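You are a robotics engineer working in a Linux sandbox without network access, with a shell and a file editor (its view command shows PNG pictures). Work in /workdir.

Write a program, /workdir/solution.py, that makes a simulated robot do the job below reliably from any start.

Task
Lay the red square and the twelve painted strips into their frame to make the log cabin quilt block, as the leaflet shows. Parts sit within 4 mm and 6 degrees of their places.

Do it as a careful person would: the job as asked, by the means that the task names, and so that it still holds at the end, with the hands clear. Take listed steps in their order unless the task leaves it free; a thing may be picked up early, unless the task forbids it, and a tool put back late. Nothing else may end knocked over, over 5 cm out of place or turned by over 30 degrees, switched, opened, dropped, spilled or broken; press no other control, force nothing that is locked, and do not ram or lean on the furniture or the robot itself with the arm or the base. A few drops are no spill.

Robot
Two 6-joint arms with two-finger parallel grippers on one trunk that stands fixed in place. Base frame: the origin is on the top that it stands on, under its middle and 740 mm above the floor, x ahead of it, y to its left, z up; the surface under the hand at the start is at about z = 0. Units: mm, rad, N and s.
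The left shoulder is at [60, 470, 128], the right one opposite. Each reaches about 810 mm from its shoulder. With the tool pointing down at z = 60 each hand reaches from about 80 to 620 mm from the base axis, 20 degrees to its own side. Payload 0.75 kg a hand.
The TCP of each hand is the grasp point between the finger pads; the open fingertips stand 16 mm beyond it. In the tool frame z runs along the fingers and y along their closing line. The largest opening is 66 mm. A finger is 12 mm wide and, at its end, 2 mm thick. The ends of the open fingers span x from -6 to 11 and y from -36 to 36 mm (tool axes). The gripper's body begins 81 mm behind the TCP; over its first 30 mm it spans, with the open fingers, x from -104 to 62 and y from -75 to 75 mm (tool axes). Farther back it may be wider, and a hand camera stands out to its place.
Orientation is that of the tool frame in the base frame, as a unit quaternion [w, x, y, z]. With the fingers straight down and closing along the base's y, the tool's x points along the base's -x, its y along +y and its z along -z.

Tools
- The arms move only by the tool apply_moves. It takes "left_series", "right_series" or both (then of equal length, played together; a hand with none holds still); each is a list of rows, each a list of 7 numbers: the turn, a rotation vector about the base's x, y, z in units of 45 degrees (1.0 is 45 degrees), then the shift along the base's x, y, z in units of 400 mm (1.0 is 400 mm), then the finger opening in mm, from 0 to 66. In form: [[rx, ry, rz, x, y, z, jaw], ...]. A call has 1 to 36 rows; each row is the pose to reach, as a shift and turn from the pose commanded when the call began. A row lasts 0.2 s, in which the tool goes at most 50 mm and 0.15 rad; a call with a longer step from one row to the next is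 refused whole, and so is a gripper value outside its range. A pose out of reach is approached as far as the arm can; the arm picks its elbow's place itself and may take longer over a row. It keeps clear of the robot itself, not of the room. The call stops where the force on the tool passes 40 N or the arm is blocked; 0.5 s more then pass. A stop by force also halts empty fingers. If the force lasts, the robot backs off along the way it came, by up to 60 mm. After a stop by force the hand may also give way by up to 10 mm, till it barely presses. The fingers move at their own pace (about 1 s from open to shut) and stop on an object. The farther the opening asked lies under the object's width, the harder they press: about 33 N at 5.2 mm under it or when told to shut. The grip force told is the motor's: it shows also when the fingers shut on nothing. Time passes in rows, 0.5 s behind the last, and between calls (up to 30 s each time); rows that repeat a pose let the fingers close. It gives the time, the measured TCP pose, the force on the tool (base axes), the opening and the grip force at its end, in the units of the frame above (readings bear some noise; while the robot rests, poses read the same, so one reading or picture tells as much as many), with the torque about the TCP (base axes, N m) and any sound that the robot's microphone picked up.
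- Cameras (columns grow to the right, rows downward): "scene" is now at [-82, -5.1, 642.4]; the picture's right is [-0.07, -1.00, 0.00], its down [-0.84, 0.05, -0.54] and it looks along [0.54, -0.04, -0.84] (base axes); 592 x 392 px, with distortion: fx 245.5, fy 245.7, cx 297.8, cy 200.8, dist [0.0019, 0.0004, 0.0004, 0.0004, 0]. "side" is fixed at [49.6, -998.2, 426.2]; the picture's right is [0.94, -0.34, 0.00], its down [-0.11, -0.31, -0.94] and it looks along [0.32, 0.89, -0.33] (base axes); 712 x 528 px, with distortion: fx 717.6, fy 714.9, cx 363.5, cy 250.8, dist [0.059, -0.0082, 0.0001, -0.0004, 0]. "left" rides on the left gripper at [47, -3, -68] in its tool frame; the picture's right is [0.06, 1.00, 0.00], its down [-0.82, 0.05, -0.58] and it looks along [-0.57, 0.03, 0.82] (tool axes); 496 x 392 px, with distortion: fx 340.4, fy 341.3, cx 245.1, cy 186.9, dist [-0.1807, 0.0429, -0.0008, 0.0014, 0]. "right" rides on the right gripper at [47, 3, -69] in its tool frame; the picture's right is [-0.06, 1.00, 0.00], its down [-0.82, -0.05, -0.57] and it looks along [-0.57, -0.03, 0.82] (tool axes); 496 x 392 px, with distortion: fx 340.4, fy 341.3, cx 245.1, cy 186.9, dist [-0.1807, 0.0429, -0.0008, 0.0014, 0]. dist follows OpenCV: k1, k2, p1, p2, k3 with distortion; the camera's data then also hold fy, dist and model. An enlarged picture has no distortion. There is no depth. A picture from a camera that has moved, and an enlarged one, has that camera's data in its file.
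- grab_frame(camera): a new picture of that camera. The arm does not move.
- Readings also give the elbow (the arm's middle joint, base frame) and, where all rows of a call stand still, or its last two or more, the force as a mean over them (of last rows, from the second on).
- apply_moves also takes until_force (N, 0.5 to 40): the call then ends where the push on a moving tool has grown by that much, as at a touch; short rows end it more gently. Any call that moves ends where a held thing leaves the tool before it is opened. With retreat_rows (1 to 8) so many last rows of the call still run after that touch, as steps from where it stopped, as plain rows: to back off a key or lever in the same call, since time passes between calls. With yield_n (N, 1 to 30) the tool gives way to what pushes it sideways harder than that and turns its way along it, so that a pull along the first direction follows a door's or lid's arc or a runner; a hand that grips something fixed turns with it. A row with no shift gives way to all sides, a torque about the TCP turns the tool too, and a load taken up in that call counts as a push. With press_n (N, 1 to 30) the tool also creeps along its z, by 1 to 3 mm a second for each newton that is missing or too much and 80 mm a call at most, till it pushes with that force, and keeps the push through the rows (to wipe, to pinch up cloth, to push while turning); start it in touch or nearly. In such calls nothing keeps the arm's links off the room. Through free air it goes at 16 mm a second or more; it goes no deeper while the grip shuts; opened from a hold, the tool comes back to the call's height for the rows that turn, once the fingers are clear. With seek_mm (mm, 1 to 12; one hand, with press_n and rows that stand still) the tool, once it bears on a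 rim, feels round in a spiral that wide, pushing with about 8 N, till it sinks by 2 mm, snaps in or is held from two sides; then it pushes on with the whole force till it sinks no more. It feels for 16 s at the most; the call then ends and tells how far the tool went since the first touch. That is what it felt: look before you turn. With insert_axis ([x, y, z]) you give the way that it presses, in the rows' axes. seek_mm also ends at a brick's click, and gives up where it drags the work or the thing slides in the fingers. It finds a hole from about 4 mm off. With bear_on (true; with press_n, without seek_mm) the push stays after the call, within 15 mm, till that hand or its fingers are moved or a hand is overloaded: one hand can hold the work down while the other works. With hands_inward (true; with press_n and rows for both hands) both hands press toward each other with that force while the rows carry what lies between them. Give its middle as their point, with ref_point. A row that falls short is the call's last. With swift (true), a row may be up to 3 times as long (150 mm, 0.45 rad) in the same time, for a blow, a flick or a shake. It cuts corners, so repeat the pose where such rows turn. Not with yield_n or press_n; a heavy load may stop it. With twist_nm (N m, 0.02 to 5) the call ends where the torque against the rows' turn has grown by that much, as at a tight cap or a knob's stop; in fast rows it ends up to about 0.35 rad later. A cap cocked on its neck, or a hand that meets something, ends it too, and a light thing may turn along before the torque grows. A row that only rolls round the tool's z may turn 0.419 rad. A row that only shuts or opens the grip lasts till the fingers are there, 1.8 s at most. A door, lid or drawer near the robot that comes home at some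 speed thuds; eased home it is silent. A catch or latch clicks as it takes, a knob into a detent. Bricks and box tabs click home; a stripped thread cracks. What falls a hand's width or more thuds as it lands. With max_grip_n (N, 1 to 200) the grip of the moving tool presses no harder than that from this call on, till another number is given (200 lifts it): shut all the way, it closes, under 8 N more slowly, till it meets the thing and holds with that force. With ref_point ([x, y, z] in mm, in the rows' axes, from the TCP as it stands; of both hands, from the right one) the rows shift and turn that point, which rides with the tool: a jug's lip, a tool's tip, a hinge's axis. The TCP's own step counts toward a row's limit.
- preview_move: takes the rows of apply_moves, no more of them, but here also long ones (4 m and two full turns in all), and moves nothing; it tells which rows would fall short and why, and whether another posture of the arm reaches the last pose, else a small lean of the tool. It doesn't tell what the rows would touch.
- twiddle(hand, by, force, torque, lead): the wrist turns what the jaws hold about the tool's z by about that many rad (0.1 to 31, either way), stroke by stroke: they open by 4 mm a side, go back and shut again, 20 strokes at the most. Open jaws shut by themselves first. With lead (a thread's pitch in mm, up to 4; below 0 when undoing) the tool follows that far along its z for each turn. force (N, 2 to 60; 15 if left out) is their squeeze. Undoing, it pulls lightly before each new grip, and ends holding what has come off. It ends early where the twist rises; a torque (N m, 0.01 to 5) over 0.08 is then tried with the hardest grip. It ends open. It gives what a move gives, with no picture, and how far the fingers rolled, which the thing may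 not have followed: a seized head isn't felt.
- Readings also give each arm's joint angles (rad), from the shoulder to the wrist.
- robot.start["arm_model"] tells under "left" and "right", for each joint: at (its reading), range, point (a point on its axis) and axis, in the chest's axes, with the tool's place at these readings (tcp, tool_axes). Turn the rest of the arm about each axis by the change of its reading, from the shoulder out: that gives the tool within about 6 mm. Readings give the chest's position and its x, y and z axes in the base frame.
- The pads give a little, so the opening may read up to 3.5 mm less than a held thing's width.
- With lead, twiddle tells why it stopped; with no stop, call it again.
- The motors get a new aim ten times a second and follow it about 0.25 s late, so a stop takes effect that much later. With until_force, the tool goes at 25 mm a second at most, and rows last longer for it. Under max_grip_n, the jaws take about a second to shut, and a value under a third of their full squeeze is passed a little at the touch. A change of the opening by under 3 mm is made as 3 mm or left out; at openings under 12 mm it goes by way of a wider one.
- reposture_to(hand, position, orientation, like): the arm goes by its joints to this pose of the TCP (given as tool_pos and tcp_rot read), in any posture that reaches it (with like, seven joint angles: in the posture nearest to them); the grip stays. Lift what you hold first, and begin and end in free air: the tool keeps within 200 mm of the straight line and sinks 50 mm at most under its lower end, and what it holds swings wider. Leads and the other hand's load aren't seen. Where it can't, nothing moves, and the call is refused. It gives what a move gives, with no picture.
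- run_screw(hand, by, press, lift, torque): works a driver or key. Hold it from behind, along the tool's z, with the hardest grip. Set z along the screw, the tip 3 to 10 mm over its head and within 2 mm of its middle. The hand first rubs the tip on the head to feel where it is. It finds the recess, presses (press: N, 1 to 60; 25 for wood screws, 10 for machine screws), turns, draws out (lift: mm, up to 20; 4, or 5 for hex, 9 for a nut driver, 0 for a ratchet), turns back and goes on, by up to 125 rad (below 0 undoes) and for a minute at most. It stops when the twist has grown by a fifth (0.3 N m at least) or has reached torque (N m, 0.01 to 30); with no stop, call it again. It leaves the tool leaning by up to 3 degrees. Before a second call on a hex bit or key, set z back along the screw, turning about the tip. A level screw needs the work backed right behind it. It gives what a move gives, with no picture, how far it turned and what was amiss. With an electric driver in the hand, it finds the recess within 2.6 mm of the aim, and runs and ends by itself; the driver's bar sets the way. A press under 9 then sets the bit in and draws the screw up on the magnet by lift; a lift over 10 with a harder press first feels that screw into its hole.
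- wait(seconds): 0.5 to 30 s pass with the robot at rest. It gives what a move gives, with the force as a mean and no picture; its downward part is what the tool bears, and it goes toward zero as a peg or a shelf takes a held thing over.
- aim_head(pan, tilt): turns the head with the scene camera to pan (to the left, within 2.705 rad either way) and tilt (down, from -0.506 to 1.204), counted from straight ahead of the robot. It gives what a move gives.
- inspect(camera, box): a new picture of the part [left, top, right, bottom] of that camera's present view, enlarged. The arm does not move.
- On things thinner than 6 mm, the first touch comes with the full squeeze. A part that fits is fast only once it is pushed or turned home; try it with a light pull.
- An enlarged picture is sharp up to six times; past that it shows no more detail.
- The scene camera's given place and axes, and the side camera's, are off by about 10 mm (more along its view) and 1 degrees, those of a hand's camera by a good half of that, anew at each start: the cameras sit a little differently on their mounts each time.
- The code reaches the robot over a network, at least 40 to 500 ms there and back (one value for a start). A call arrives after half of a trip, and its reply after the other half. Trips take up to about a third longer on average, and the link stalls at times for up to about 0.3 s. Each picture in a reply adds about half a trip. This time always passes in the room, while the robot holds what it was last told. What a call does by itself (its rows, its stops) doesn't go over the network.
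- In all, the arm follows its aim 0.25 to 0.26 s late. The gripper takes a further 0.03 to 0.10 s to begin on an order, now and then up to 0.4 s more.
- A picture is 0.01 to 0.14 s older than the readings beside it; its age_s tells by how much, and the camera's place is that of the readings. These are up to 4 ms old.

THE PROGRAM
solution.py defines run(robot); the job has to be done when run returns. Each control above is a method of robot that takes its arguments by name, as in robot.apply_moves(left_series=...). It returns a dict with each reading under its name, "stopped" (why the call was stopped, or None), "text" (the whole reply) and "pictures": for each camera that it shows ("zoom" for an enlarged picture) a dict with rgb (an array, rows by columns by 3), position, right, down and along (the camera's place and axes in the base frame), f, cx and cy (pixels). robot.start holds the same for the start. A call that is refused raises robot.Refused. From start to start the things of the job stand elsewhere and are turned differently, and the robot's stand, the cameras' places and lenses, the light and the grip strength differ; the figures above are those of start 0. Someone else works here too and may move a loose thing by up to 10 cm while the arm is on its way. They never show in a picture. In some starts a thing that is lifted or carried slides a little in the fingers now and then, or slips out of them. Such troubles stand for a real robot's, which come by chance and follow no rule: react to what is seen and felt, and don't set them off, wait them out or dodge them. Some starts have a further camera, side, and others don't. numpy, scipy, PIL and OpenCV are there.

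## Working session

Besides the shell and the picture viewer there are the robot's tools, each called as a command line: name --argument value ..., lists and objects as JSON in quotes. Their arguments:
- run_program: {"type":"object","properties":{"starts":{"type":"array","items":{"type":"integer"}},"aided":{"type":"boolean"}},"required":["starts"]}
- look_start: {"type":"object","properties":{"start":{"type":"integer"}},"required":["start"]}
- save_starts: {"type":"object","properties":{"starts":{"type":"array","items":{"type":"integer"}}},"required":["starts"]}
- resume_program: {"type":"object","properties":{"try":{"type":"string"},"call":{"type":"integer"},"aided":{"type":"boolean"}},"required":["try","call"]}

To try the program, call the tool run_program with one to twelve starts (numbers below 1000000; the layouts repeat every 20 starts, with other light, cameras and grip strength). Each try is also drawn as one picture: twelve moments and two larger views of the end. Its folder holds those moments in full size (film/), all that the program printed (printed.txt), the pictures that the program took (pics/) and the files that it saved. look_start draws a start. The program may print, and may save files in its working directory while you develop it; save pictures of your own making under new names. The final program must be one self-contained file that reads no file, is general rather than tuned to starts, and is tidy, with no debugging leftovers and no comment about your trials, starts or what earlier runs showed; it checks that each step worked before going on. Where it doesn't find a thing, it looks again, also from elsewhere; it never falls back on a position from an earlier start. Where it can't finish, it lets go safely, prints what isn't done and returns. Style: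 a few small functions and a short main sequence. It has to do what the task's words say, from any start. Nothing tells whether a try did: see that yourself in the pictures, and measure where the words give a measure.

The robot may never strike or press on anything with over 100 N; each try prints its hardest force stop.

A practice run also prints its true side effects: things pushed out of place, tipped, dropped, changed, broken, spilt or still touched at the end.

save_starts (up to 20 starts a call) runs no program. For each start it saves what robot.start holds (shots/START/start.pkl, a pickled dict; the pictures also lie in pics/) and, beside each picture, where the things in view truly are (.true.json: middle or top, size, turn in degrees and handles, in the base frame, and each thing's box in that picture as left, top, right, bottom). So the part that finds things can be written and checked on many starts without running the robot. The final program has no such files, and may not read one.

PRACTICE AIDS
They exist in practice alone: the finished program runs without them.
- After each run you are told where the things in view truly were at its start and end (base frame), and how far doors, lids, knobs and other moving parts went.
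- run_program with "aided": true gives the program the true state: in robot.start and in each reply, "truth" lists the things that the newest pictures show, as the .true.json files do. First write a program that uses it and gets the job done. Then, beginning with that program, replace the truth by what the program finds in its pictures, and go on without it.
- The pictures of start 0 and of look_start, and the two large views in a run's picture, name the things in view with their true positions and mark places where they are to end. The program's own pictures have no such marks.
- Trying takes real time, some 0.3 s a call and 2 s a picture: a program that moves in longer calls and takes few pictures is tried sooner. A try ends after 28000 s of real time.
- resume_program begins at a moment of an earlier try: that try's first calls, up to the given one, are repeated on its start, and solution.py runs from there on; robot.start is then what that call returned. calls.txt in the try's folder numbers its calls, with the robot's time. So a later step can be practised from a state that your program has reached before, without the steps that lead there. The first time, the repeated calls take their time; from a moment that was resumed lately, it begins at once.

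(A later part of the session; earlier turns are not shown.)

```bash
cd /workdir && ls && wc -l src/main.py && cat dev/build.sh && sed -n 1,400p src/main.py
```

```text
all.txt
dev
ds
log.txt
pics
runs
shots
solution.py
src
start0
1155 src/main.py
cd /workdir; cat src/main.py dev/wrap.py > solution.py; python -c "import solution"
"""Lays the red square and the twelve strips into their frame as a log cabin block.

The scene camera finds the parts. The hand cameras measure them closely and calibrate the arms on the way.
Each strip is held by its upper edge, lowered beside its place, slid up to the block and let go.
Poses are 4 x 4 matrices in the base frame; units are mm and rad.
"""
from contextlib import suppress
from itertools import combinations, cycle, permutations, product

import cv2
import numpy as np
from scipy.linalg import block_diag
from scipy.spatial import ConvexHull

DEG = np.pi / 180
WIDE, THICK, ROUND = 22, 15, 1.5        # cross-section of a strip, and the radius of its edges
SHADE = .3                              # how much of a lying part's rounded edge is lost in its shadow
TABLE, BOARD, FLOOR = 0, 13, 24         # heights of the table, the board and the frame's floor
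RIM = 8                                 # the frame's wall above its floor
DEPTH = 6                               # how far the fingertips reach down a part's sides
CRUISE = 75                             # height of the fingertips on the way
BACK = 585                              # where the things behind the board begin

RED, CREAM, TEAL, YELLOW, BLUE, PINK, PURPLE, BROWN, BLACK, GREY = range(1, 11)
HSV_RANGES = {                          # in a picture balanced so that the board is grey 150
    GREY: ((0, 360), (0, .14), (88, 198)),
    BLACK: ((0, 360), (0, .3), (0, 88)),
    BROWN: ((352, 392), (.17, .75), (25, 165)),
    CREAM: ((0, 360), (0, .14), (198, 999)),
    RED: ((338, 364), (.48, 1), (45, 999)),
    PINK: ((288, 338), (.12, .7), (60, 999)),
    PURPLE: ((238, 288), (.17, 1), (35, 999)),
    BLUE: ((204, 238), (.32, 1), (45, 999)),
    TEAL: ((165, 204), (.32, 1), (40, 999)),
    YELLOW: ((44, 70), (.4, 1), (70, 999))}


class Setback(Exception):
    """A step did not work; the scene has to be looked at anew."""


# ---------------------------------------------------------------- geometry

def pose(shift=(0, 0, 0), turn=(0, 0, 0)):
    T = np.eye(4)
    T[:3, :3] = cv2.Rodrigues(np.array(turn, float))[0]
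    T[:3, 3] = shift
    return T


def spin(angle):
    return pose(turn=(0, 0, angle))


def inv(T):
    return np.linalg.inv(T)


def apply(T, X):
    return X @ T[:3, :3].T + T[:3, 3]


def moved(T, step):
    """T shifted by step[:3] and turned about its own origin by step[3:], in base axes."""
    out = pose(T[:3, 3] + step[:3], step[3:])
    out[:3, :3] = out[:3, :3] @ T[:3, :3]
    return out


def between(A, B):
    """The step that moves pose A to pose B."""
    return np.concatenate([B[:3, 3] - A[:3, 3], cv2.Rodrigues(B[:3, :3] @ A[:3, :3].T)[0].ravel()])


def apart(A, B):
    """How far two poses are apart, with a degree counting about as much as a millimetre."""
    return np.linalg.norm(between(A, B) * (1, 1, 1, 60, 60, 60))


def at_height(T, z):
    return pose((0, 0, z - T[2, 3])) @ T


def heading(T):
    return np.arctan2(T[1, 0], T[0, 0])


def unit(v):
    return v / np.linalg.norm(v, axis=-1, keepdims=True)


def slack(across, turn, up=0, tilt=0):
    """How far a pose may be off, in mm and degrees."""
    return np.array([across, across, up, tilt * DEG, tilt * DEG, turn * DEG])


class Solid:
    """A convex body with points along its longer edges."""

    def __init__(self, corners, spacing=3, shortest=3):
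        self.corners = corners = np.array(corners, float)
        self.planes = np.unique(ConvexHull(corners).equations.round(5) + 0, axis=0)
        touches = abs(corners @ self.planes[:, :3].T + self.planes[:, 3]) < .02
        rows = []
        for f, g in combinations(range(len(self.planes)), 2):
            ends = corners[touches[:, f] & touches[:, g]]
            if len(ends) == 2 and (length := np.linalg.norm(ends[1] - ends[0])) > shortest:
                along = (ends[1] - ends[0]) / length
                rows += [[*(ends[0] + s * along), *along, f, g]
                         for s in np.linspace(1.5, length - 1.5, int(length / spacing) + 1)]
        rows = np.array(rows)
        self.points, self.along, self.faces = rows[:, :3], rows[:, 3:6], rows[:, 6:].astype(int)

    def entry(self, eye, X):
        """Where the rays from the eye (0) through the points X (1) enter the body."""
        start = self.planes[:, :3] @ eye + self.planes[:, 3]
        slope = (X - eye) @ self.planes[:, :3].T
        t = -start / np.where(abs(slope) < 1e-9, 1e-9, slope)
        enter, leave = np.where(slope < 0, t, 0).max(1), np.where(slope >= 0, t, np.inf).min(1)
        return np.where(enter < leave, enter, np.inf)


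class Thing:
    """A painted thing with its pose T (None while unknown) and the share of its edges that a picture bore out."""

    def __init__(self, name, colour, solids, T=None, gripped=False):
        self.name, self.colour, self.solids, self.T, self.gripped = name, colour, solids, T, gripped
        self.slack, self.sought, self.seen, self.match = slack(0, 0), 0, 0, 0

    def corners(self, T=None):
        return apply(self.T if T is None else T, np.concatenate([s.corners for s in self.solids]))

    def contains(self, X):
        """Whether any of these points lies inside."""
        X = apply(inv(self.T), X)
        return any((X @ s.planes[:, :3].T < -s.planes[:, 3]).all(1).any() for s in self.solids)


class Piece(Thing):
    """A part of the block; place is its pose in the frame, with x along it and y away from the middle."""

    def __init__(self, name, colour, size, place):
        self.size, self.place, self.laid, self.tried = np.array([*size, THICK]), place, False, []
        half = self.size / 2 - .3 * ROUND
        super().__init__(name, colour, [Solid(list(product(*zip(-half, half))))])

    def bulk(self, T, margin):
        """Points all through the piece at pose T, grown by the margin."""
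        return apply(T, np.array(list(product(*(np.linspace(-h, h, int(h / 5) + 2) for h in self.size / 2 + margin)))))

    def flat(self):
        return abs(self.T[2, :3]).argmax() == 2

    def stance(self):
        """Axes on the piece with z up and y between the faces to hold it by, and its size along them."""
        up = abs(self.T[2, :3]).argmax()
        y, z = np.eye(3)[1 if up == 2 else 2], np.eye(3)[up] * np.sign(self.T[2, up])
        axes = np.transpose([np.cross(y, z), y, z])
        return block_diag(axes, 1), self.size @ abs(axes)

    def turns(self):
        """The turns about the upright after which it looks the same."""
        axes, size = self.stance()
        return [axes @ spin(k * np.pi / 2) @ axes.T for k in ((0, 1, 2, 3) if size[0] == size[1] else (0, 2))]


def make_pieces():
    """The leaflet's order: the square, then round it by the right, far, left and near side."""
    pieces = [Piece('red square', RED, (2 * WIDE, 2 * WIDE), pose((0, 0, THICK / 2)))]
    low, high = np.full(2, -WIDE), np.full(2, WIDE)
    paints = dict(cream=CREAM, teal=TEAL, yellow=YELLOW, blue=BLUE, pink=PINK, purple=PURPLE)
    for k, (paint, kind) in enumerate(product(paints, ('short', 'long'))):
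        out = np.array([(0, -1), (1, 0), (0, 1), (-1, 0)][k % 4])
        middle = (low + high + out * (high - low + WIDE)) / 2
        place = pose((*middle, THICK / 2), (0, 0, np.arctan2(-out[0], out[1])))
        pieces.append(Piece(f'{kind} {paint} strip', paints[paint], ((high - low) @ abs(out[::-1]), WIDE), place))
        low, high = low + WIDE * np.minimum(out, 0), high + WIDE * np.maximum(out, 0)
    return pieces


def make_frame():
    """Four mitred bars with a chamfer on the inside; the origin is the middle of the floor."""
    profile = (88.5, 0), (88.5, RIM - 2), (90.5, RIM), (104.5, RIM), (104.5, 0)
    bar = np.array([(r, side * r, z) for r, z in profile for side in (1, -1)])
    return Thing('frame', BROWN, [Solid(apply(spin(k * np.pi / 2), bar), 4, 100) for k in range(4)])


def make_fingers(opening, length=18, T=np.eye(4)):
    """The outline of the fingers over this length; the origin lies between their tips."""
    tip = np.array(list(product((-4.5, 4.5), (0, 5), [0])))
    taper = np.array(list(product((-.367, .206), (.106, .428), [-1])))
    wedge = np.r_[tip, tip + length * taper] + (0, opening / 2, 0)
    return Thing('fingers', BLACK, [Solid(wedge * (1, side, 1), length / 25, 6) for side in (1, -1)], T)


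# ---------------------------------------------------------------- pictures

class View:
    """A picture with its camera's pose T and a colour label for each pixel."""

    def __init__(self, picture, grey=None, frame=None):
        self.f = np.array([picture['f'], picture.get('fy', picture['f'])])
        self.centre = np.array([picture['cx'], picture['cy']])
        self.dist = picture.get('dist', np.zeros(5))
        axes = np.transpose([picture['right'], picture['down'], picture['along']])
        self.T = pose(picture['position'], cv2.Rodrigues(axes)[0])
        self.raw = cv2.GaussianBlur(picture['rgb'].astype(np.float32), (0, 0), .7)
        self.size = np.array(self.raw.shape[1::-1])
        self.grey = self.board_colour(frame) if grey is None else grey
        rgb = self.raw * (150 / self.grey).astype(np.float32)
        self.rgb = np.where(self.raw > 248, rgb.max(2, keepdims=True), rgb)
        self.label = self.classify()

    def board_colour(self, frame):
        """The commonest tint on the board, away from the frame if that is known."""
        X = np.array(list(product(range(205, 550, 5), range(-420, 320, 5), [BOARD])))
        uv = self.project(X[abs(apply(inv(frame.T), X)).max(1) > 130] if frame else X)
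        u, v = uv[self.inside(uv)].astype(int).T
        rgb = self.raw[v, u]
        rgb = rgb[rgb.sum(1) > .6 * np.percentile(rgb.sum(1), 70)]
        tint = rgb / rgb.sum(1, keepdims=True)
        for _ in range(3):
            away = np.linalg.norm(tint - np.median(tint, 0), axis=1)
            rgb, tint = (a[away < np.percentile(away, 75)] for a in (rgb, tint))
        return np.median(rgb, 0)

    def classify(self):
        hue, sat, val = cv2.split(cv2.cvtColor(self.rgb, cv2.COLOR_RGB2HSV))
        label = np.zeros(hue.shape, np.uint8)
        for colour, (h, s, v) in HSV_RANGES.items():
            tinted = ((hue - h[0]) % 360 <= h[1] - h[0]) & (s[0] <= sat) & (sat <= s[1])
            label[tinted & (v[0] <= val) & (val <= v[1])] = colour
        black = (label == BLACK).astype(np.uint8)
        robot = cv2.dilate(cv2.morphologyEx(black, cv2.MORPH_OPEN, np.ones((13, 13))), np.ones((17, 17)))
        return np.where(black > robot, 0, label)

    def project(self, X):
        X = (X - self.T[:3, 3]) @ self.T[:3, :3]
        x, y = np.clip(X[..., :2] / np.maximum(X[..., 2:], 1), -1.6, 1.6).T
        k1, k2, p1, p2, _ = self.dist
        r = x * x + y * y
        gain = 1 + k1 * r + k2 * r * r
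        bent = x * gain + 2 * p1 * x * y + p2 * (r + 2 * x * x), y * gain + p1 * (r + 2 * y * y) + 2 * p2 * x * y
        return np.array(bent).T * self.f + self.centre

    def inside(self, uv, margin=1):
        return ((uv >= margin) & (uv <= self.size - 1 - margin)).all(-1)

    def labels(self, uv):
        u, v = np.moveaxis(np.clip(uv.round().astype(int), 0, self.size - 1), -1, 0)
        return self.label[v, u]

    def colours(self, uv):
        return cv2.remap(self.rgb, uv.astype(np.float32), None, cv2.INTER_LINEAR, borderMode=cv2.BORDER_REPLICATE)

    def shows(self, thing):
        return any(self.inside(self.project(apply(thing.T, s.points)), 4).any() for s in thing.solids)

    def hide(self, thing):
        """Marks what the thing covers as part of the robot."""
        for solid in thing.solids:
            uv = self.project(apply(thing.T, solid.points))
            cv2.fillConvexPoly(self.label, cv2.convexHull(uv.round().astype(np.int32)), BLACK)


def first_hit(things, eye, X):
    """For each ray from the eye through X: which thing it meets first (-1 for none), and where."""
    nearest, who = np.full(len(X), np.inf), np.full(len(X), -1)
    for i, thing in enumerate(things):
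        back = inv(thing.T)
        for solid in thing.solids:
            t = solid.entry(apply(back, eye), apply(back, X))
            who[t < nearest] = i
            nearest = np.minimum(nearest, t)
    return who, nearest


def outline(view, thing):
    """Points round a thing's top and on its silhouette: place, direction, way outward, whether on the top, bulge.

    Sides that look very narrow do not count, nor do cream ones, which look like the board.
    """
    rows = []
    for solid in thing.solids:
        X, along = apply(thing.T, solid.points), solid.along @ thing.T[:3, :3].T
        normals = solid.planes[solid.faces, :3] @ thing.T[:3, :3].T
        sight = unit(X - view.T[:3, 3])
        facing = (normals * sight[:, None]).sum(2) < 0
        top, rim = facing & (normals[..., 2] > .72) & (thing.colour < BROWN), facing.sum(1) == 1
        own = np.where(top.any(1), top.argmax(1), facing.argmax(1))
        face, other = normals[np.arange(len(X)), own], normals[np.arange(len(X)), 1 - own]
        pixels = THICK * abs((face * sight).sum(1)) * view.f[0] / np.linalg.norm(X - view.T[:3, 3], axis=1)
        clear = rim & (thing.colour != CREAM) & ((pixels > 5) | (thing.colour >= BROWN))
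        keep = (top.any(1) & (rim | (not thing.gripped)) | clear) & view.inside(view.project(X), 4)
        leaving = other - face * (other * face).sum(1, keepdims=True)
        out = unit(np.cross(along, sight))
        out *= np.sign((out * leaving).sum(1, keepdims=True))
        rounding = ROUND * (1 - .7 * abs(normals @ out[..., None]).sum((1, 2)))
        rounding -= SHADE * (top.any(1) & (not thing.gripped))
        rounding *= rim & (thing.colour not in (CREAM, BROWN, BLACK))
        rows.append(np.c_[X, along, out, top.any(1), rounding][keep])
    return np.concatenate(rows)


def expected_edges(view, things, others, fine):
    """The outline points that nothing hides: owner, outline row, and whether the same paint goes on beyond."""
    eye, everything = view.T[:3, 3], things + others
    parts = [outline(view, thing) for thing in things]
    owner, rows = np.repeat(range(len(parts)), [len(p) for p in parts]), np.concatenate(parts)
    paint = np.array([thing.colour for thing in everything] + [0])
    X = rows[:, :3]
    pixel = rows[:, 6:9] * np.linalg.norm(X - eye, axis=1, keepdims=True) / view.f[0]
    probes = np.r_[X + 2 * pixel, X - 2 * pixel, X + .01 * pixel]
    who, where = (a.reshape(3, -1) for a in first_hit(everything, eye, probes))
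    crease = (paint[who[0]] == paint[owner]) & ((paint[owner] != CREAM) | (who[0] != owner))
    keep = (who[1] == owner) & (where[2] > .995) & (~crease | ((rows[:, 9] > 0) & fine))
    return owner[keep], rows[keep], crease[keep]


def step_along(view, line, tangent, colour, crease, s):
    """Where, at the places s on each line, the paint ends, and how clearly."""
    rgb = sum(view.colours(line + k * tangent[:, None]) for k in (-1.5, 0, 1.5)) / 3
    label, count = view.labels(line), len(s) - 16
    pale = rgb.sum(2) * np.isin(label, (CREAM, GREY)) * (colour == CREAM)
    label = np.where(pale > 0, np.where(pale > .88 * pale.max(1, keepdims=True), CREAM, GREY), label)

    def at(a, k):
        return a[:, 8 + k:8 + k + count]

    before, here, after = (np.linalg.norm(at(rgb, k + 2) - at(rgb, k - 2), axis=2) for k in (-1, 0, 1))
    ok = (here >= before) & (here > after) & (here > 10) & (at(label, -4) == colour) & view.inside(at(line, 0), 3)
    ok &= crease | (at(label, 4) != colour) | (at(label, 8) != colour)
    ok &= (colour == BLACK) | ((at(label, 4) != BLACK) & (at(label, 6) != BLACK))
    score = ok * np.minimum(here, 60) * np.exp(-(s[8:-8] / s[-9]) ** 2)
    i, best = np.arange(len(line)), score.argmax(1)
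    before, here, after, found = before[i, best], here[i, best], after[i, best], score[i, best] > 0
    offset = s[8 + best] + .25 * (after - before) / np.maximum(2 * here - after - before, 1e-6)
    return found * offset, found * np.minimum(here / 30, 1)


def find_edges(view, things, others, reach):
    """Seeks each expected edge point within reach (px): owner, place, px per mm across the edge, offset, weight."""
    owner, rows, crease = expected_edges(view, things, others, reach <= 4)
    X = rows[:, :3] + rows[:, 6:9] * rows[:, 10:]
    if not len(X):
        return owner, X, X, X[:, 0], X[:, 0]
    uv, colour = view.project(X), np.array([thing.colour for thing in things])[owner]
    slope = np.stack([view.project(X + .1 * axis) - uv for axis in np.eye(3)], 2) / .1
    tangent = unit(np.einsum('nij,nj->ni', slope, rows[:, 3:6]))
    normal = tangent[:, ::-1] * (1, -1)
    normal *= np.sign(np.einsum('ni,nij,nj->n', normal, slope, rows[:, 6:9]))[:, None]
    s = np.arange(-reach - 4, reach + 4.1, .5)
    line = uv[:, None] + s[:, None] * normal[:, None]
    offset, weight = step_along(view, line, tangent, colour[:, None], crease[:, None], s)
    hidden = (view.labels(uv - 3 * normal) == BLACK) | (view.labels(uv + 3 * normal) == BLACK)
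    keep = (weight > 0) | ~hidden | (colour == BLACK)
    return [a[keep] for a in (owner, X, np.einsum('ni,nij->nj', normal, slope), offset, weight)]


def fit(view, things, reaches, others=(), camera=np.zeros((6, 6))):
    """Moves the things (within their slack) and the camera (within that covariance) onto the picture's edges.

    The others only hide edges. Returns the camera's remaining covariance.
    """
    root = block_diag(*[np.diag(t.slack + 1e-7) for t in things], np.linalg.cholesky(camera + 1e-14 * np.eye(6)))
    movers = things + [view]
    priors = [m.T for m in movers]
    for reach in reaches:
        owner, X, slope, offset, weight = find_edges(view, things, list(others), reach)
        origins = np.array([m.T[:3, 3] for m in movers])
        J = np.zeros((len(X), len(movers), 6))
        J[np.arange(len(X)), owner] = np.c_[slope, np.cross(X - origins[owner], slope)]
        J[:, -1] = -np.c_[slope, np.cross(X - origins[-1], slope)]
        J = J.reshape(len(X), len(root)) @ root
        away = np.linalg.solve(root, np.concatenate([between(T, m.T) for T, m in zip(priors, movers)]))
        step = np.zeros(len(root))
        for scale in (reach, reach / 2, reach / 4, reach / 4):
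            trust = weight / (1 + ((offset - J @ step) / scale) ** 2) / 4
            H = J.T * trust @ J + np.eye(len(root))
            step = np.linalg.solve(H, J.T @ (trust * offset) - away)
        for mover, part in zip(movers, (root @ step).reshape(-1, 6)):
            mover.T = moved(mover.T, part)
    good = (weight > 0) & (abs(offset - J @ step) < .8 + .35 * np.linalg.norm(slope, axis=1))
    for i, thing in enumerate(things):
        thing.sought, thing.seen = (owner == i).sum(), good[owner == i].sum()
        thing.match = thing.seen / max(1, thing.sought)
    return (root @ np.linalg.solve(H, root.T))[-6:, -6:]


def swing(view, things, span=54):
    """Turns a poorly known camera until the things roughly cover their colours in the picture."""
    solids = [(t, s, s.corners.mean(0)) for t in things for s in t.solids]
    X = np.concatenate([apply(t.T, middle + .8 * (s.points[::5] - middle)) for t, s, middle in solids])
    colour = np.concatenate([np.full(len(s.points[::5]), t.colour) for t, s, _ in solids])
    near = view.inside(view.project(X), -span)
    uv, colour = view.project(X[near]) - view.centre, colour[near]
    shifts = np.array(list(product(range(-span, span + 1, 3), repeat=2)))
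    best = (-np.inf,)
    for roll, zoom in product(np.arange(-8, 9, 2) * DEG, (.92, 1, 1.08)):
        spun = zoom * uv @ spin(roll)[:2, :2].T + view.centre + shifts[:, None]
```

```bash
cd /workdir && sed -n 400,800p src/main.py
```

```text
        spun = zoom * uv @ spin(roll)[:2, :2].T + view.centre + shifts[:, None]
        seen = view.labels(spun)
        score = (view.inside(spun) * np.where(seen == colour, 1, np.where(seen == BLACK, 0, -.5))).sum(1)
        best = max(best, (score.max(), roll, zoom, *shifts[score.argmax()]))
    _, roll, zoom, du, dv = best
    depth = np.median(np.linalg.norm(X[near] - view.T[:3, 3], axis=1))
    view.T = view.T @ pose((0, 0, depth * (1 - 1 / zoom)), (dv / view.f[0], -du / view.f[0], -roll))


def search(views, thing, others):
    """Lays the thing's shape on its colour as seen from above; yields the likeliest flat poses."""
    level = FLOOR + 5 if thing.colour == BROWN else BOARD + (THICK if thing.colour == CREAM else THICK / 2)
    grid = np.moveaxis(np.mgrid[-30:660:2, -710:610:2, level:level + 1][..., 0], 0, -1)
    paint = np.zeros(grid.shape[:2], np.float32)
    for view in views:
        uv = view.project(grid)
        hits = view.inside(uv) & (view.labels(uv) == thing.colour)
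        hits[hits] = first_hit([t for t in others if t.colour == thing.colour], view.T[:3, 3], grid[hits])[0] < 0
        paint[hits] = 1
    paint, scores = cv2.GaussianBlur(paint, (0, 0), 2), []
    angles = np.arange(0, 90 if thing.colour in (RED, BROWN) else 180, 4) * DEG - np.pi / 4
    for angle in angles:
        shape = np.zeros((171, 171), np.float32)
        for solid in thing.solids:
            corners = apply(spin(angle), solid.corners)[:, 1::-1] / 2 + 85
            cv2.fillConvexPoly(shape, cv2.convexHull(corners.round().astype(np.int32)), 1)
        halo = cv2.dilate(shape, np.ones((15, 15))) - cv2.dilate(shape, np.ones((9, 9)))
        scores.append(cv2.filter2D(paint, -1, shape / shape.sum() - halo / halo.sum(), borderType=cv2.BORDER_CONSTANT))
    best, turn = np.max(scores, 0), np.argmax(scores, 0)
    best[:35] = best[-35:] = best[:, :35] = best[:, -35:] = 0
    for _ in range(5):
        _, score, _, (j, i) = cv2.minMaxLoc(best)
        if score > .25:
            yield pose(grid[i, j], (0, 0, angles[turn[i, j]]))
        cv2.circle(best, (j, i), 20, 0, -1)


def oddness(view, piece, ground, others):
    """How unlikely a pose is: on the table with board all round its low end, or tilted with nothing to lean on."""
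    axes, size = piece.stance()
    ring = apply(piece.T @ axes, (size / 2 + (15, 15, 0)) * list(product(np.linspace(-1, 1, 9), (-1, 1), [-1])))
    label, inside = view.labels(view.project(ring)), view.inside(view.project(ring))
    low = inside & (label != BLACK) & (ring[:, 2] < ring[:, 2].min() + 5)
    board = (label[low] == GREY).sum() / max(1, low.sum())
    tilted = abs(piece.T[2, :3]).max() < np.cos(1.5 * DEG)
    leans = (ground == TABLE and GREY in label[inside]) or any(t.contains(piece.bulk(piece.T, 4)) for t in others)
    return {TABLE: .3 * board ** 2, BOARD: .06 * (board < .15), FLOOR: 0}[ground] + .2 * (tilted and not leans)


def settled(view, piece, ground, others):
    """The piece's pose slid along the line of sight until it rests on the ground or on other things."""
    ray, lowest = piece.T[:3, 3] - view.T[:3, 3], piece.corners()[:, 2].min() - .3
    levels = sorted({ground, ground + THICK, FLOOR + RIM, FLOOR + THICK})
    poses = [moved(piece.T, np.r_[ray * (z - lowest) / ray[2], 0, 0, 0]) for z in levels]
    return next((T for T in poses if not any(t.contains(piece.bulk(T, -3.5)) for t in others)), poses[0])


def pin_down(view, piece, others, reach):
    """Finds how a piece lies near its supposed pose: flat, on edge or tilted. The frame is first of the others.

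    Returns how sure that is; 0 if it is not there.
    """
    flat = pose(piece.T[:3, 3], (0, 0, heading(piece.T)))
    tipped = np.arctan2(2 * BOARD, piece.size[0]) / DEG         # over the board's edge
    tilts = [(90, 0, 0, .05), (0, tipped, 1, .05), (0, -tipped, 1, .05)]
    tilts += [(*tilt, 8, 0) for tilt in ((25, 0), (-25, 0), (0, 20), (0, -20), (60, 0), (-60, 0), (0, 90))]
    guesses = [(flat, 0, .18), (piece.T, 8, .02)]               # pose, freedom to tilt, and bonus for being likely
    guesses += [(flat @ pose(turn=(roll * DEG, pitch * DEG, 0)), free, bonus) for roll, pitch, free, bonus in tilts]
    grounds = [FLOOR] if abs(apply(inv(others[0].T), flat[:3, 3])[:2]).max() < 95 else [BOARD, TABLE]
    vague = np.clip(np.linalg.norm(flat[:3, 3] - view.T[:3, 3]) / 600, .5, 1)
    best = 0, 0, piece.T, piece.slack
    for guess, free, bonus in guesses:
        for piece.T, ground in product([guess], grounds):
            piece.T, piece.slack = settled(view, piece, ground, others), slack(8, 8, free, free)
            fit(view, [piece], (reach, reach / 2, 4, 2.5, 2.5), others)
            piece.T, piece.slack = settled(view, piece, ground, others), slack(3, 3, 0, free / 4)
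            fit(view, [piece], (2.5,), others)
            score = piece.match + vague * bonus - oddness(view, piece, ground, others)
            if piece.match > .6 and piece.seen > 15 and score > best[0]:
                best = score, piece.match, piece.T, piece.slack
        if best[0] > .99:
            break
    score, piece.match, piece.T, piece.slack = best
    return score


# ---------------------------------------------------------------- arms

def squared(hold):
    """A piece's pose in the hand once the fingers have squared and centred it."""
    axis = hold[:3, abs(hold[1, :3]).argmax()]
    return moved(hold, np.r_[0, -hold[1, 3], 0, np.cross(axis * np.sign(axis[1]), (0, 1, 0))])


class Arm:
    """An arm that is moved by its true fingertip pose: it makes up for joint friction and calibrates itself."""

    JOINTS = [0, 1, 3, 4, 5, 6]
    FINEST = np.array([1.6, 2.2, 3, 1.5, 1.5, 4]) / 1000        # the least step worth asking of a joint
    WEIGHTS = np.array([1, 1, 1, 120, 120, 120])                # shifts against turns
    STRETCHED, BENT, EASY = .25, .45, .7                        # the elbow at full reach, at least, and at ease
    BODY = np.array(list(product((-108, -25, 60), (-75, 0, 75), (-98, -128))))

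    def __init__(self, robot, hand):
        self.robot, self.hand, self.side = robot, hand, 1 if hand == 'left' else -1
        model, chest = robot.start['arm_model'][hand], np.array(robot.start['chest position'])
        zero, axes, limits, points = (np.array(model[k])[self.JOINTS] for k in ('at', 'axis', 'range', 'point'))
        self.zero, self.axes, self.limits, self.points = zero, unit(axes), limits, points + chest
        self.tool = pose(model['tcp'] + chest, cv2.Rodrigues(np.transpose(model['tool_axes']))[0])
        self.read(robot.start)
        self.bias, self.way, self.aim = np.zeros(6), np.zeros(6), self.q - self.lag(self.q, 0)
        self.jaw, self.held, self.hold, self.parked = 66, None, None, False
        self.offsets, self.base, self.tip, self.fix = np.zeros(6), np.eye(4), pose((3.5, 0, 17)), np.zeros(6)
        self.doubt = np.diag(np.r_[np.full(6, .04), slack(10, 1, 3, .3), slack(2, .5, 2, .5)] ** 2)
        self.mount = self.grey = None

    def meet_camera(self, frame):
        """Measures the camera's colour cast on the board, and from the fingers' outline where it sits."""
        view = View(self.robot.grab_frame(camera=self.hand)['pictures'][self.hand], frame=frame)
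        view.T = inv(self.where()) @ view.T
        fit(view, [make_fingers(self.width)], (45, 25, 12, 6, 3, 2.5), camera=np.diag(slack(8, .3, 8, .3) ** 2))
        self.mount, self.grey = view.T, view.grey

    def forward(self, q):
        """The tool's pose at these joint angles, and its Jacobian."""
        T, axes, points = np.eye(4), [], []
        for axis, point, angle in zip(self.axes, self.points, q - self.zero):
            axes.append(T[:3, :3] @ axis)
            points.append(apply(T, point))
            turn = pose(turn=axis * angle)
            turn[:3, 3] = point - apply(turn, point)
            T = T @ turn
        T = T @ self.tool
        return T, np.c_[np.cross(axes, T[:3, 3] - points), axes].T

    def inverse(self, goal, q):
        """Joint angles for the tool's pose, by damped steps from q; the elbow ends stretched if it is out of reach."""
        for _ in range(25):
            T, J = self.forward(q)
            J, error = J * self.WEIGHTS[:, None], between(T, goal) * self.WEIGHTS
            step = np.linalg.solve(J.T @ J + .3 * error @ error * np.eye(6), J.T @ error)
            q = q + step
            q[2] = max(q[2], self.STRETCHED)
            if abs(step).max() < 1e-4:
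                break
        return q

    def nearest(self, goal, plain):
        """Joint angles near the plain ones that reach the goal as well as the arm can."""
        q = plain
        for _ in range(4):
            T, J = self.forward(q)
            J, error = J * self.WEIGHTS[:, None], between(T, goal) * self.WEIGHTS
            q = q + np.linalg.solve(J.T @ J + 2500 * np.eye(6), J.T @ error + 2500 * (plain - q))
            q[2] = max(q[2], min(plain[2], self.BENT))
        return q

    def where(self):
        """The true pose of the fingertips."""
        return moved(self.base @ self.forward(self.q + self.offsets)[0] @ self.tip, self.fix)

    def joints_for(self, T):
        """The joint readings that put the fingertips at T."""
        goal = inv(self.base) @ moved(T, -self.fix) @ inv(self.tip)
        x, y, _ = goal[:3, 3] - self.points[0]
        waist = -self.side * np.arctan2(y, x)
        roll = waist + self.side * np.arctan2(-T[0, 1], T[1, 1])
        q = self.inverse(goal, np.array([waist, .3, 1.2, 0, 1.5, roll])) - self.offsets
        q[5] = (q[5] + np.pi) % (2 * np.pi) - np.pi
        return q

    def strain(self, T):
        """How awkward it is to work at T; infinite out of reach or where the gripper's body has no room."""
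        body = apply(T, self.BODY)
        if (body[:, 0] > BACK + .7 * body[:, 2]).any() or body[:, 2].min() < 20:
            return np.inf
        if np.hypot(*body.T[:2]).min() < 50 or np.hypot(*(body - self.points[0]).T[:2]).min() < 115:
            return np.inf
        if np.linalg.norm(apply(T, np.array([0, 0, -217])) - self.points[1]) > 610:
            return np.inf
        q = self.joints_for(T)
        if q[2] < self.BENT or q[4] < .4 or (q < self.limits[:, 0] + .15).any() or (q > self.limits[:, 1] - .15).any():
            return np.inf
        return 100 * max(0, .8 - q[2]) ** 2 + .1 * abs(q[5])

    def lag(self, q, way):
        """How far weight and friction keep the joints from their aims when they arrive at q, turning this way."""
        sag = .042 * np.linalg.norm((self.forward(q)[0][:3, 3] - self.points[1])[:2])
        return (np.array([0, sag, 8.5, 0, 1, 0]) - way * np.array([6.2, 4.5 + .4 * sag, 7, 2.5, 2.2, 5])) / 1000

    def read(self, reply):
        w, *xyz = reply[self.hand + '_tcp_rot']
        T = pose(reply[self.hand + '_tool_pos'], unit(np.array(xyz)) * 2 * np.arctan2(np.linalg.norm(xyz), w))
        self.q = self.inverse(T, np.array(reply[self.hand + '_joint angles'])[self.JOINTS])
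        self.width, self.borne = reply[self.hand + '_width'], reply[self.hand + '_wrist_force'][2]

    def play(self, aims):
        """Sends joint aims as rows; a stop is a setback."""
        poses = [self.forward(self.aim)[0]]
        for aim in aims:
            step = between(poses[-1], self.forward(aim)[0])
            count = int(max(np.linalg.norm(step[:3]) / 48, np.linalg.norm(step[3:]) / .144)) + 1
            poses += [moved(poses[-1], step * k / count) for k in range(1, count + 1)]
        for first in range(0, len(poses) - 1, 36):
            steps = [between(poses[first], T) for T in poses[first + 1:first + 37]]
            rows = [np.r_[step[3:] / (45 * DEG), step[:3] / 400, self.jaw].tolist() for step in steps]
            reply = self.robot.apply_moves(**{self.hand + '_series': rows})
            self.read(reply)
            if reply['stopped']:
                break
        self.aim = aims[-1]
        if reply['stopped'] or abs(self.q - self.aim).max() > .12:
            self.aim = self.q - self.lag(self.q, 0)
            raise Setback(f'the {self.hand} arm stopped: {reply["stopped"] or "it fell short"}')

    def line_to(self, goal):
        """Joint angles along a line with a soft start and end. It bends where the held piece would swing low or far."""
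        (start, J), end, change = self.forward(self.q), self.forward(goal)[0], goal - self.q
        length, turn = np.linalg.norm((end - start)[:3, 3]), max(np.linalg.norm(J[3:] @ change), .7 * abs(change).max())
        count, path = int(max(length / 27, turn / .08, np.sqrt(length / 2))) + 2, [self.q]
        load = apply(self.tip, self.held.corners(self.hold) if self.held else np.array([(0, -36, 0), (0, 36, 0)]))
        ends = np.array([apply(start, load), apply(end, load)])
        low, far = ends[..., 2].min(1), max(BACK, ends[..., 0].max())
        for share in (1 - np.cos(np.linspace(0, np.pi, count + 1)[1:])) / 2:
            plain = self.q + share * change
            T = self.forward(plain)[0]
            T[:3, 3] = (start + share * (end - start))[:3, 3]
            x, _, z = apply(T, load).T
            T[:3, 3] += min(0, far - x.max()), 0, max(0, np.interp(share, (0, 1), low) - z.min())
            path.append(self.nearest(T, plain))

    def step_to(self, goal):
        """One move, with each joint's aim led by its lag; the wrist makes up for joints that stay."""
        J = self.forward(goal)[1] * self.WEIGHTS[:, None]
        rest = np.where(abs(goal - self.q) < self.FINEST, goal - self.q, 0)
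        goal = goal - rest
        goal[3:5] += np.linalg.lstsq(J[:, 3:5], J @ rest, rcond=None)[0]
        path = self.line_to(goal)
        short = abs(goal - path) > self.FINEST
        active, last = short.any(0), len(path) - 1 - short[::-1].argmax(0)
        way = np.where(active, np.sign(goal - path[last, range(6)]), self.way)
        self.bias, self.way = self.bias * np.where((way == self.way) & (abs(goal - path[0]) < .03), 1, .3), way
        aims = np.where(active, [q - self.lag(q, way) - self.bias for q in path[1:]], self.aim)
        self.play([*aims, aims[-1]])
        self.bias = np.clip(self.bias + active * .6 * (self.q - goal), -.012, .012)

    def move(self, T, within=None):
        """Goes to T and corrects until it is within a tolerance that grows with each try. Returns what is left."""
        goal, self.parked = self.joints_for(T), False
        if min(goal[2], goal[2] + self.offsets[2]) < self.STRETCHED + .03:
            raise Setback(f'the {self.hand} arm does not reach that far')
        for growth in np.arange(1, 3, .3):
            self.step_to(goal)
            error = between(self.where(), T)
            if not within or self.borne > 10 or np.linalg.norm(error * (1, 1, 1, 40, 40, 60)) < within * growth:
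                break
        return error[:3]

    def set_jaw(self, opening):
        self.jaw = opening
        self.play([self.aim] * 2)

    def above(self, T):
        """The pose at cruising height over T, drawn back as far as it takes to keep the elbow bent."""
        back = unit((self.points[0] - T[:3, 3]) * (1, 1, 0))
        poses = [pose(back * mm) @ at_height(T, CRUISE) for mm in range(0, 80, 3)]
        return next((T for T in poses if self.joints_for(T)[2] > self.EASY), poses[-1])

    def rise(self):
        """Goes up to cruising height; straight up at first where it has to draw back far."""
        for _ in range(4):
            T = self.where()
            if T[2, 3] > CRUISE - 8:
                break
            goal = self.above(T)
            self.move(at_height(T, 48) if T[2, 3] < 30 and np.linalg.norm((goal - T)[:2, 3]) > 13 else goal)

    def park(self):
        """Goes out of the way, where a move to a given pose also tells what the motors aim at."""
        if self.parked:
            return
        spot = pose((280, 470 * self.side, 220), (0, np.pi, 0))
        self.rise()
        self.move(spot)
        self.read(self.robot.reposture_to(hand=self.hand, position=spot[:3, 3].tolist(), orientation=[0, 0, 1, 0],
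                                          like=np.insert(self.q, 2, 0).tolist()))
        self.aim, self.bias, self.parked = self.inverse(spot, self.q), np.zeros(6), True

    def view(self):
        view = View(self.robot.grab_frame(camera=self.hand)['pictures'][self.hand], self.grey)
        view.T = self.where() @ self.mount
        middle = view.label[:, view.size[0] // 4:-view.size[0] // 4]
        middle[middle == BLACK] = GREY          # apart from the fingers, what is dark here is shadow
        view.hide(make_fingers(self.width, 90, self.where()))
        return view

    def overhead(self, piece, tool):
        """A pose above the tool's, as far back as it takes for the hand camera to see the piece's near end."""
        T, back = self.above(tool), pose(15 * unit(tool[:3, 0] * (1, 1, 0)))
        while True:
            _, down, ahead = apply(inv(T @ self.mount), piece.corners()).T
            if (down / ahead).min() > -.45 or self.strain(back @ T) == np.inf:
                return T
            T = back @ T

    def measure_hold(self, view):
        """Finds how the held piece sits in the fingers, and hides it in the picture."""
        piece = Thing(self.held.name, self.held.colour, self.held.solids, gripped=True)
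        for swung in (0, 15, -15, 30, -30):
            piece.T, piece.slack = self.where() @ pose(turn=(0, swung * DEG, 0)) @ self.hold, slack(.6, 1, 3, 3)
            fit(view, [piece], (25, 12, 6, 3, 2.5))
            if piece.match > .55:
                view.hide(piece)
                self.hold = squared(inv(self.where()) @ piece.T)
                return
        raise Setback(f'the {piece.name} is not well in hand')

    def sensitivity(self):
        """How the camera's pose changes with the joint offsets, the base and the tip."""
        def shifted(point):
            return np.block([[np.eye(3), np.cross(point - camera, np.eye(3)).T], [np.zeros((3, 3)), np.eye(3)]])

        tip, (tool, J) = self.where(), self.forward(self.q + self.offsets)
        camera, tip_axes = (tip @ self.mount)[:3, 3], np.kron(np.eye(2), tip[:3, :3])
        return np.c_[shifted(tool[:3, 3]) @ J, shifted(np.zeros(3)), shifted(tip[:3, 3]) @ tip_axes]

    def sight(self, view, things):
        """Fits the picture to the things and learns from it where the arm truly is (a Kalman update)."""
        self.fix, G = np.zeros(6), self.sensitivity()
        prior = G @ self.doubt @ G.T + np.diag(slack(.6, .25, .6, .25) ** 2)
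        view.T = expected = self.where() @ self.mount
        if np.trace(prior[:3, :3]) > 15 ** 2:
            swing(view, things)
        things = [thing for thing in things if view.shows(thing)]
        if not things:
            return False
        before = [thing.T for thing in things]
        left = fit(view, things, (18, 10, 6, 4, 2.5, 2.5), camera=prior)
        for thing, T in zip(things, before):
            if thing.match < .5:
                thing.T = T
        if sum(thing.seen for thing in things if thing.match > .6) < 40:
            view.T = expected
            return False
        gain = self.doubt @ G.T @ np.linalg.inv(prior)
        change = gain @ between(expected, view.T)
        self.doubt = self.doubt - gain @ (prior - left) @ gain.T
        self.offsets = self.offsets + change[:6]
        self.base, self.tip = pose(change[6:9], change[9:12]) @ self.base, self.tip @ pose(change[12:15], change[15:])
        self.fix = between(self.where(), view.T @ inv(self.mount))
        return True


# ---------------------------------------------------------------- the job

def grips(piece):
    """Ways to take a piece, the best first: their cost and the fingertips' pose on it before and after they shut."""
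    axes, size = piece.stance()
    options = []
    for lean, roll, share in product((0, 10, -10, 20, -20, 30, -30), (0, 12, -12, 24, -24), (0, .15, -.15, .3, -.3)):
        height = size[2] / 2 - DEPTH + 2 * abs(np.sin(lean * DEG)) - abs(roll) / 16
        spot, tool = axes @ pose((share * size[0], 0, height)), pose(turn=(0, np.pi + lean * DEG, 0))
        cost = (lean / 13) ** 2 + (share / .18) ** 2 + abs(roll) / 1.5
        options.append((cost, spot @ pose(turn=(roll * DEG, 0, 0)) @ tool, spot @ tool))
    return sorted(options, key=lambda option: option[0])


def best_view(views, T):
    return min(views, key=lambda view: np.linalg.norm(view.project(T[:3, 3]) / view.size - .5))


class Scene:
    """Where the frame and the pieces are, as the scene camera tells."""

    def __init__(self, robot):
        self.robot, self.frame, self.pieces = robot, make_frame(), make_pieces()
        self.aims, self.overview, self.fix = cycle(((-.12, .95), (.05, .85), (-.3, 1.05))), None, None

    def things(self, but=None):
        return [t for t in [self.frame] + self.pieces if t.T is not None and t is not but]

    def zoom(self, middle, half):
        """An enlarged picture of a part of the table."""
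        if self.overview is None:
            pan, tilt = next(self.aims)
            self.robot.aim_head(pan=pan, tilt=tilt)
            self.overview = View(self.robot.grab_frame(camera='scene')['pictures']['scene'])
        uv = self.overview.project(np.add((*middle, BOARD), list(product((-half, half), (-half, half), [0]))))
        box = np.r_[np.maximum(uv.min(0), 0), np.minimum(uv.max(0), self.overview.size)].astype(int).tolist()
        view = View(self.robot.inspect(camera='scene', box=box)['pictures']['zoom'], self.overview.grey)
        if self.fix is not None:
            view.T = view.T @ self.fix
        return view

    def find_frame(self, views):
        """Finds the frame; the first time, its known size also sets the scene camera right."""
        frame, first = self.frame, self.fix is None
        T = next(search(views, frame, []), None)
        if T is not None:
            view, frame.T, frame.slack = best_view(views, T), at_height(T, FLOOR), slack(30, 5)
```

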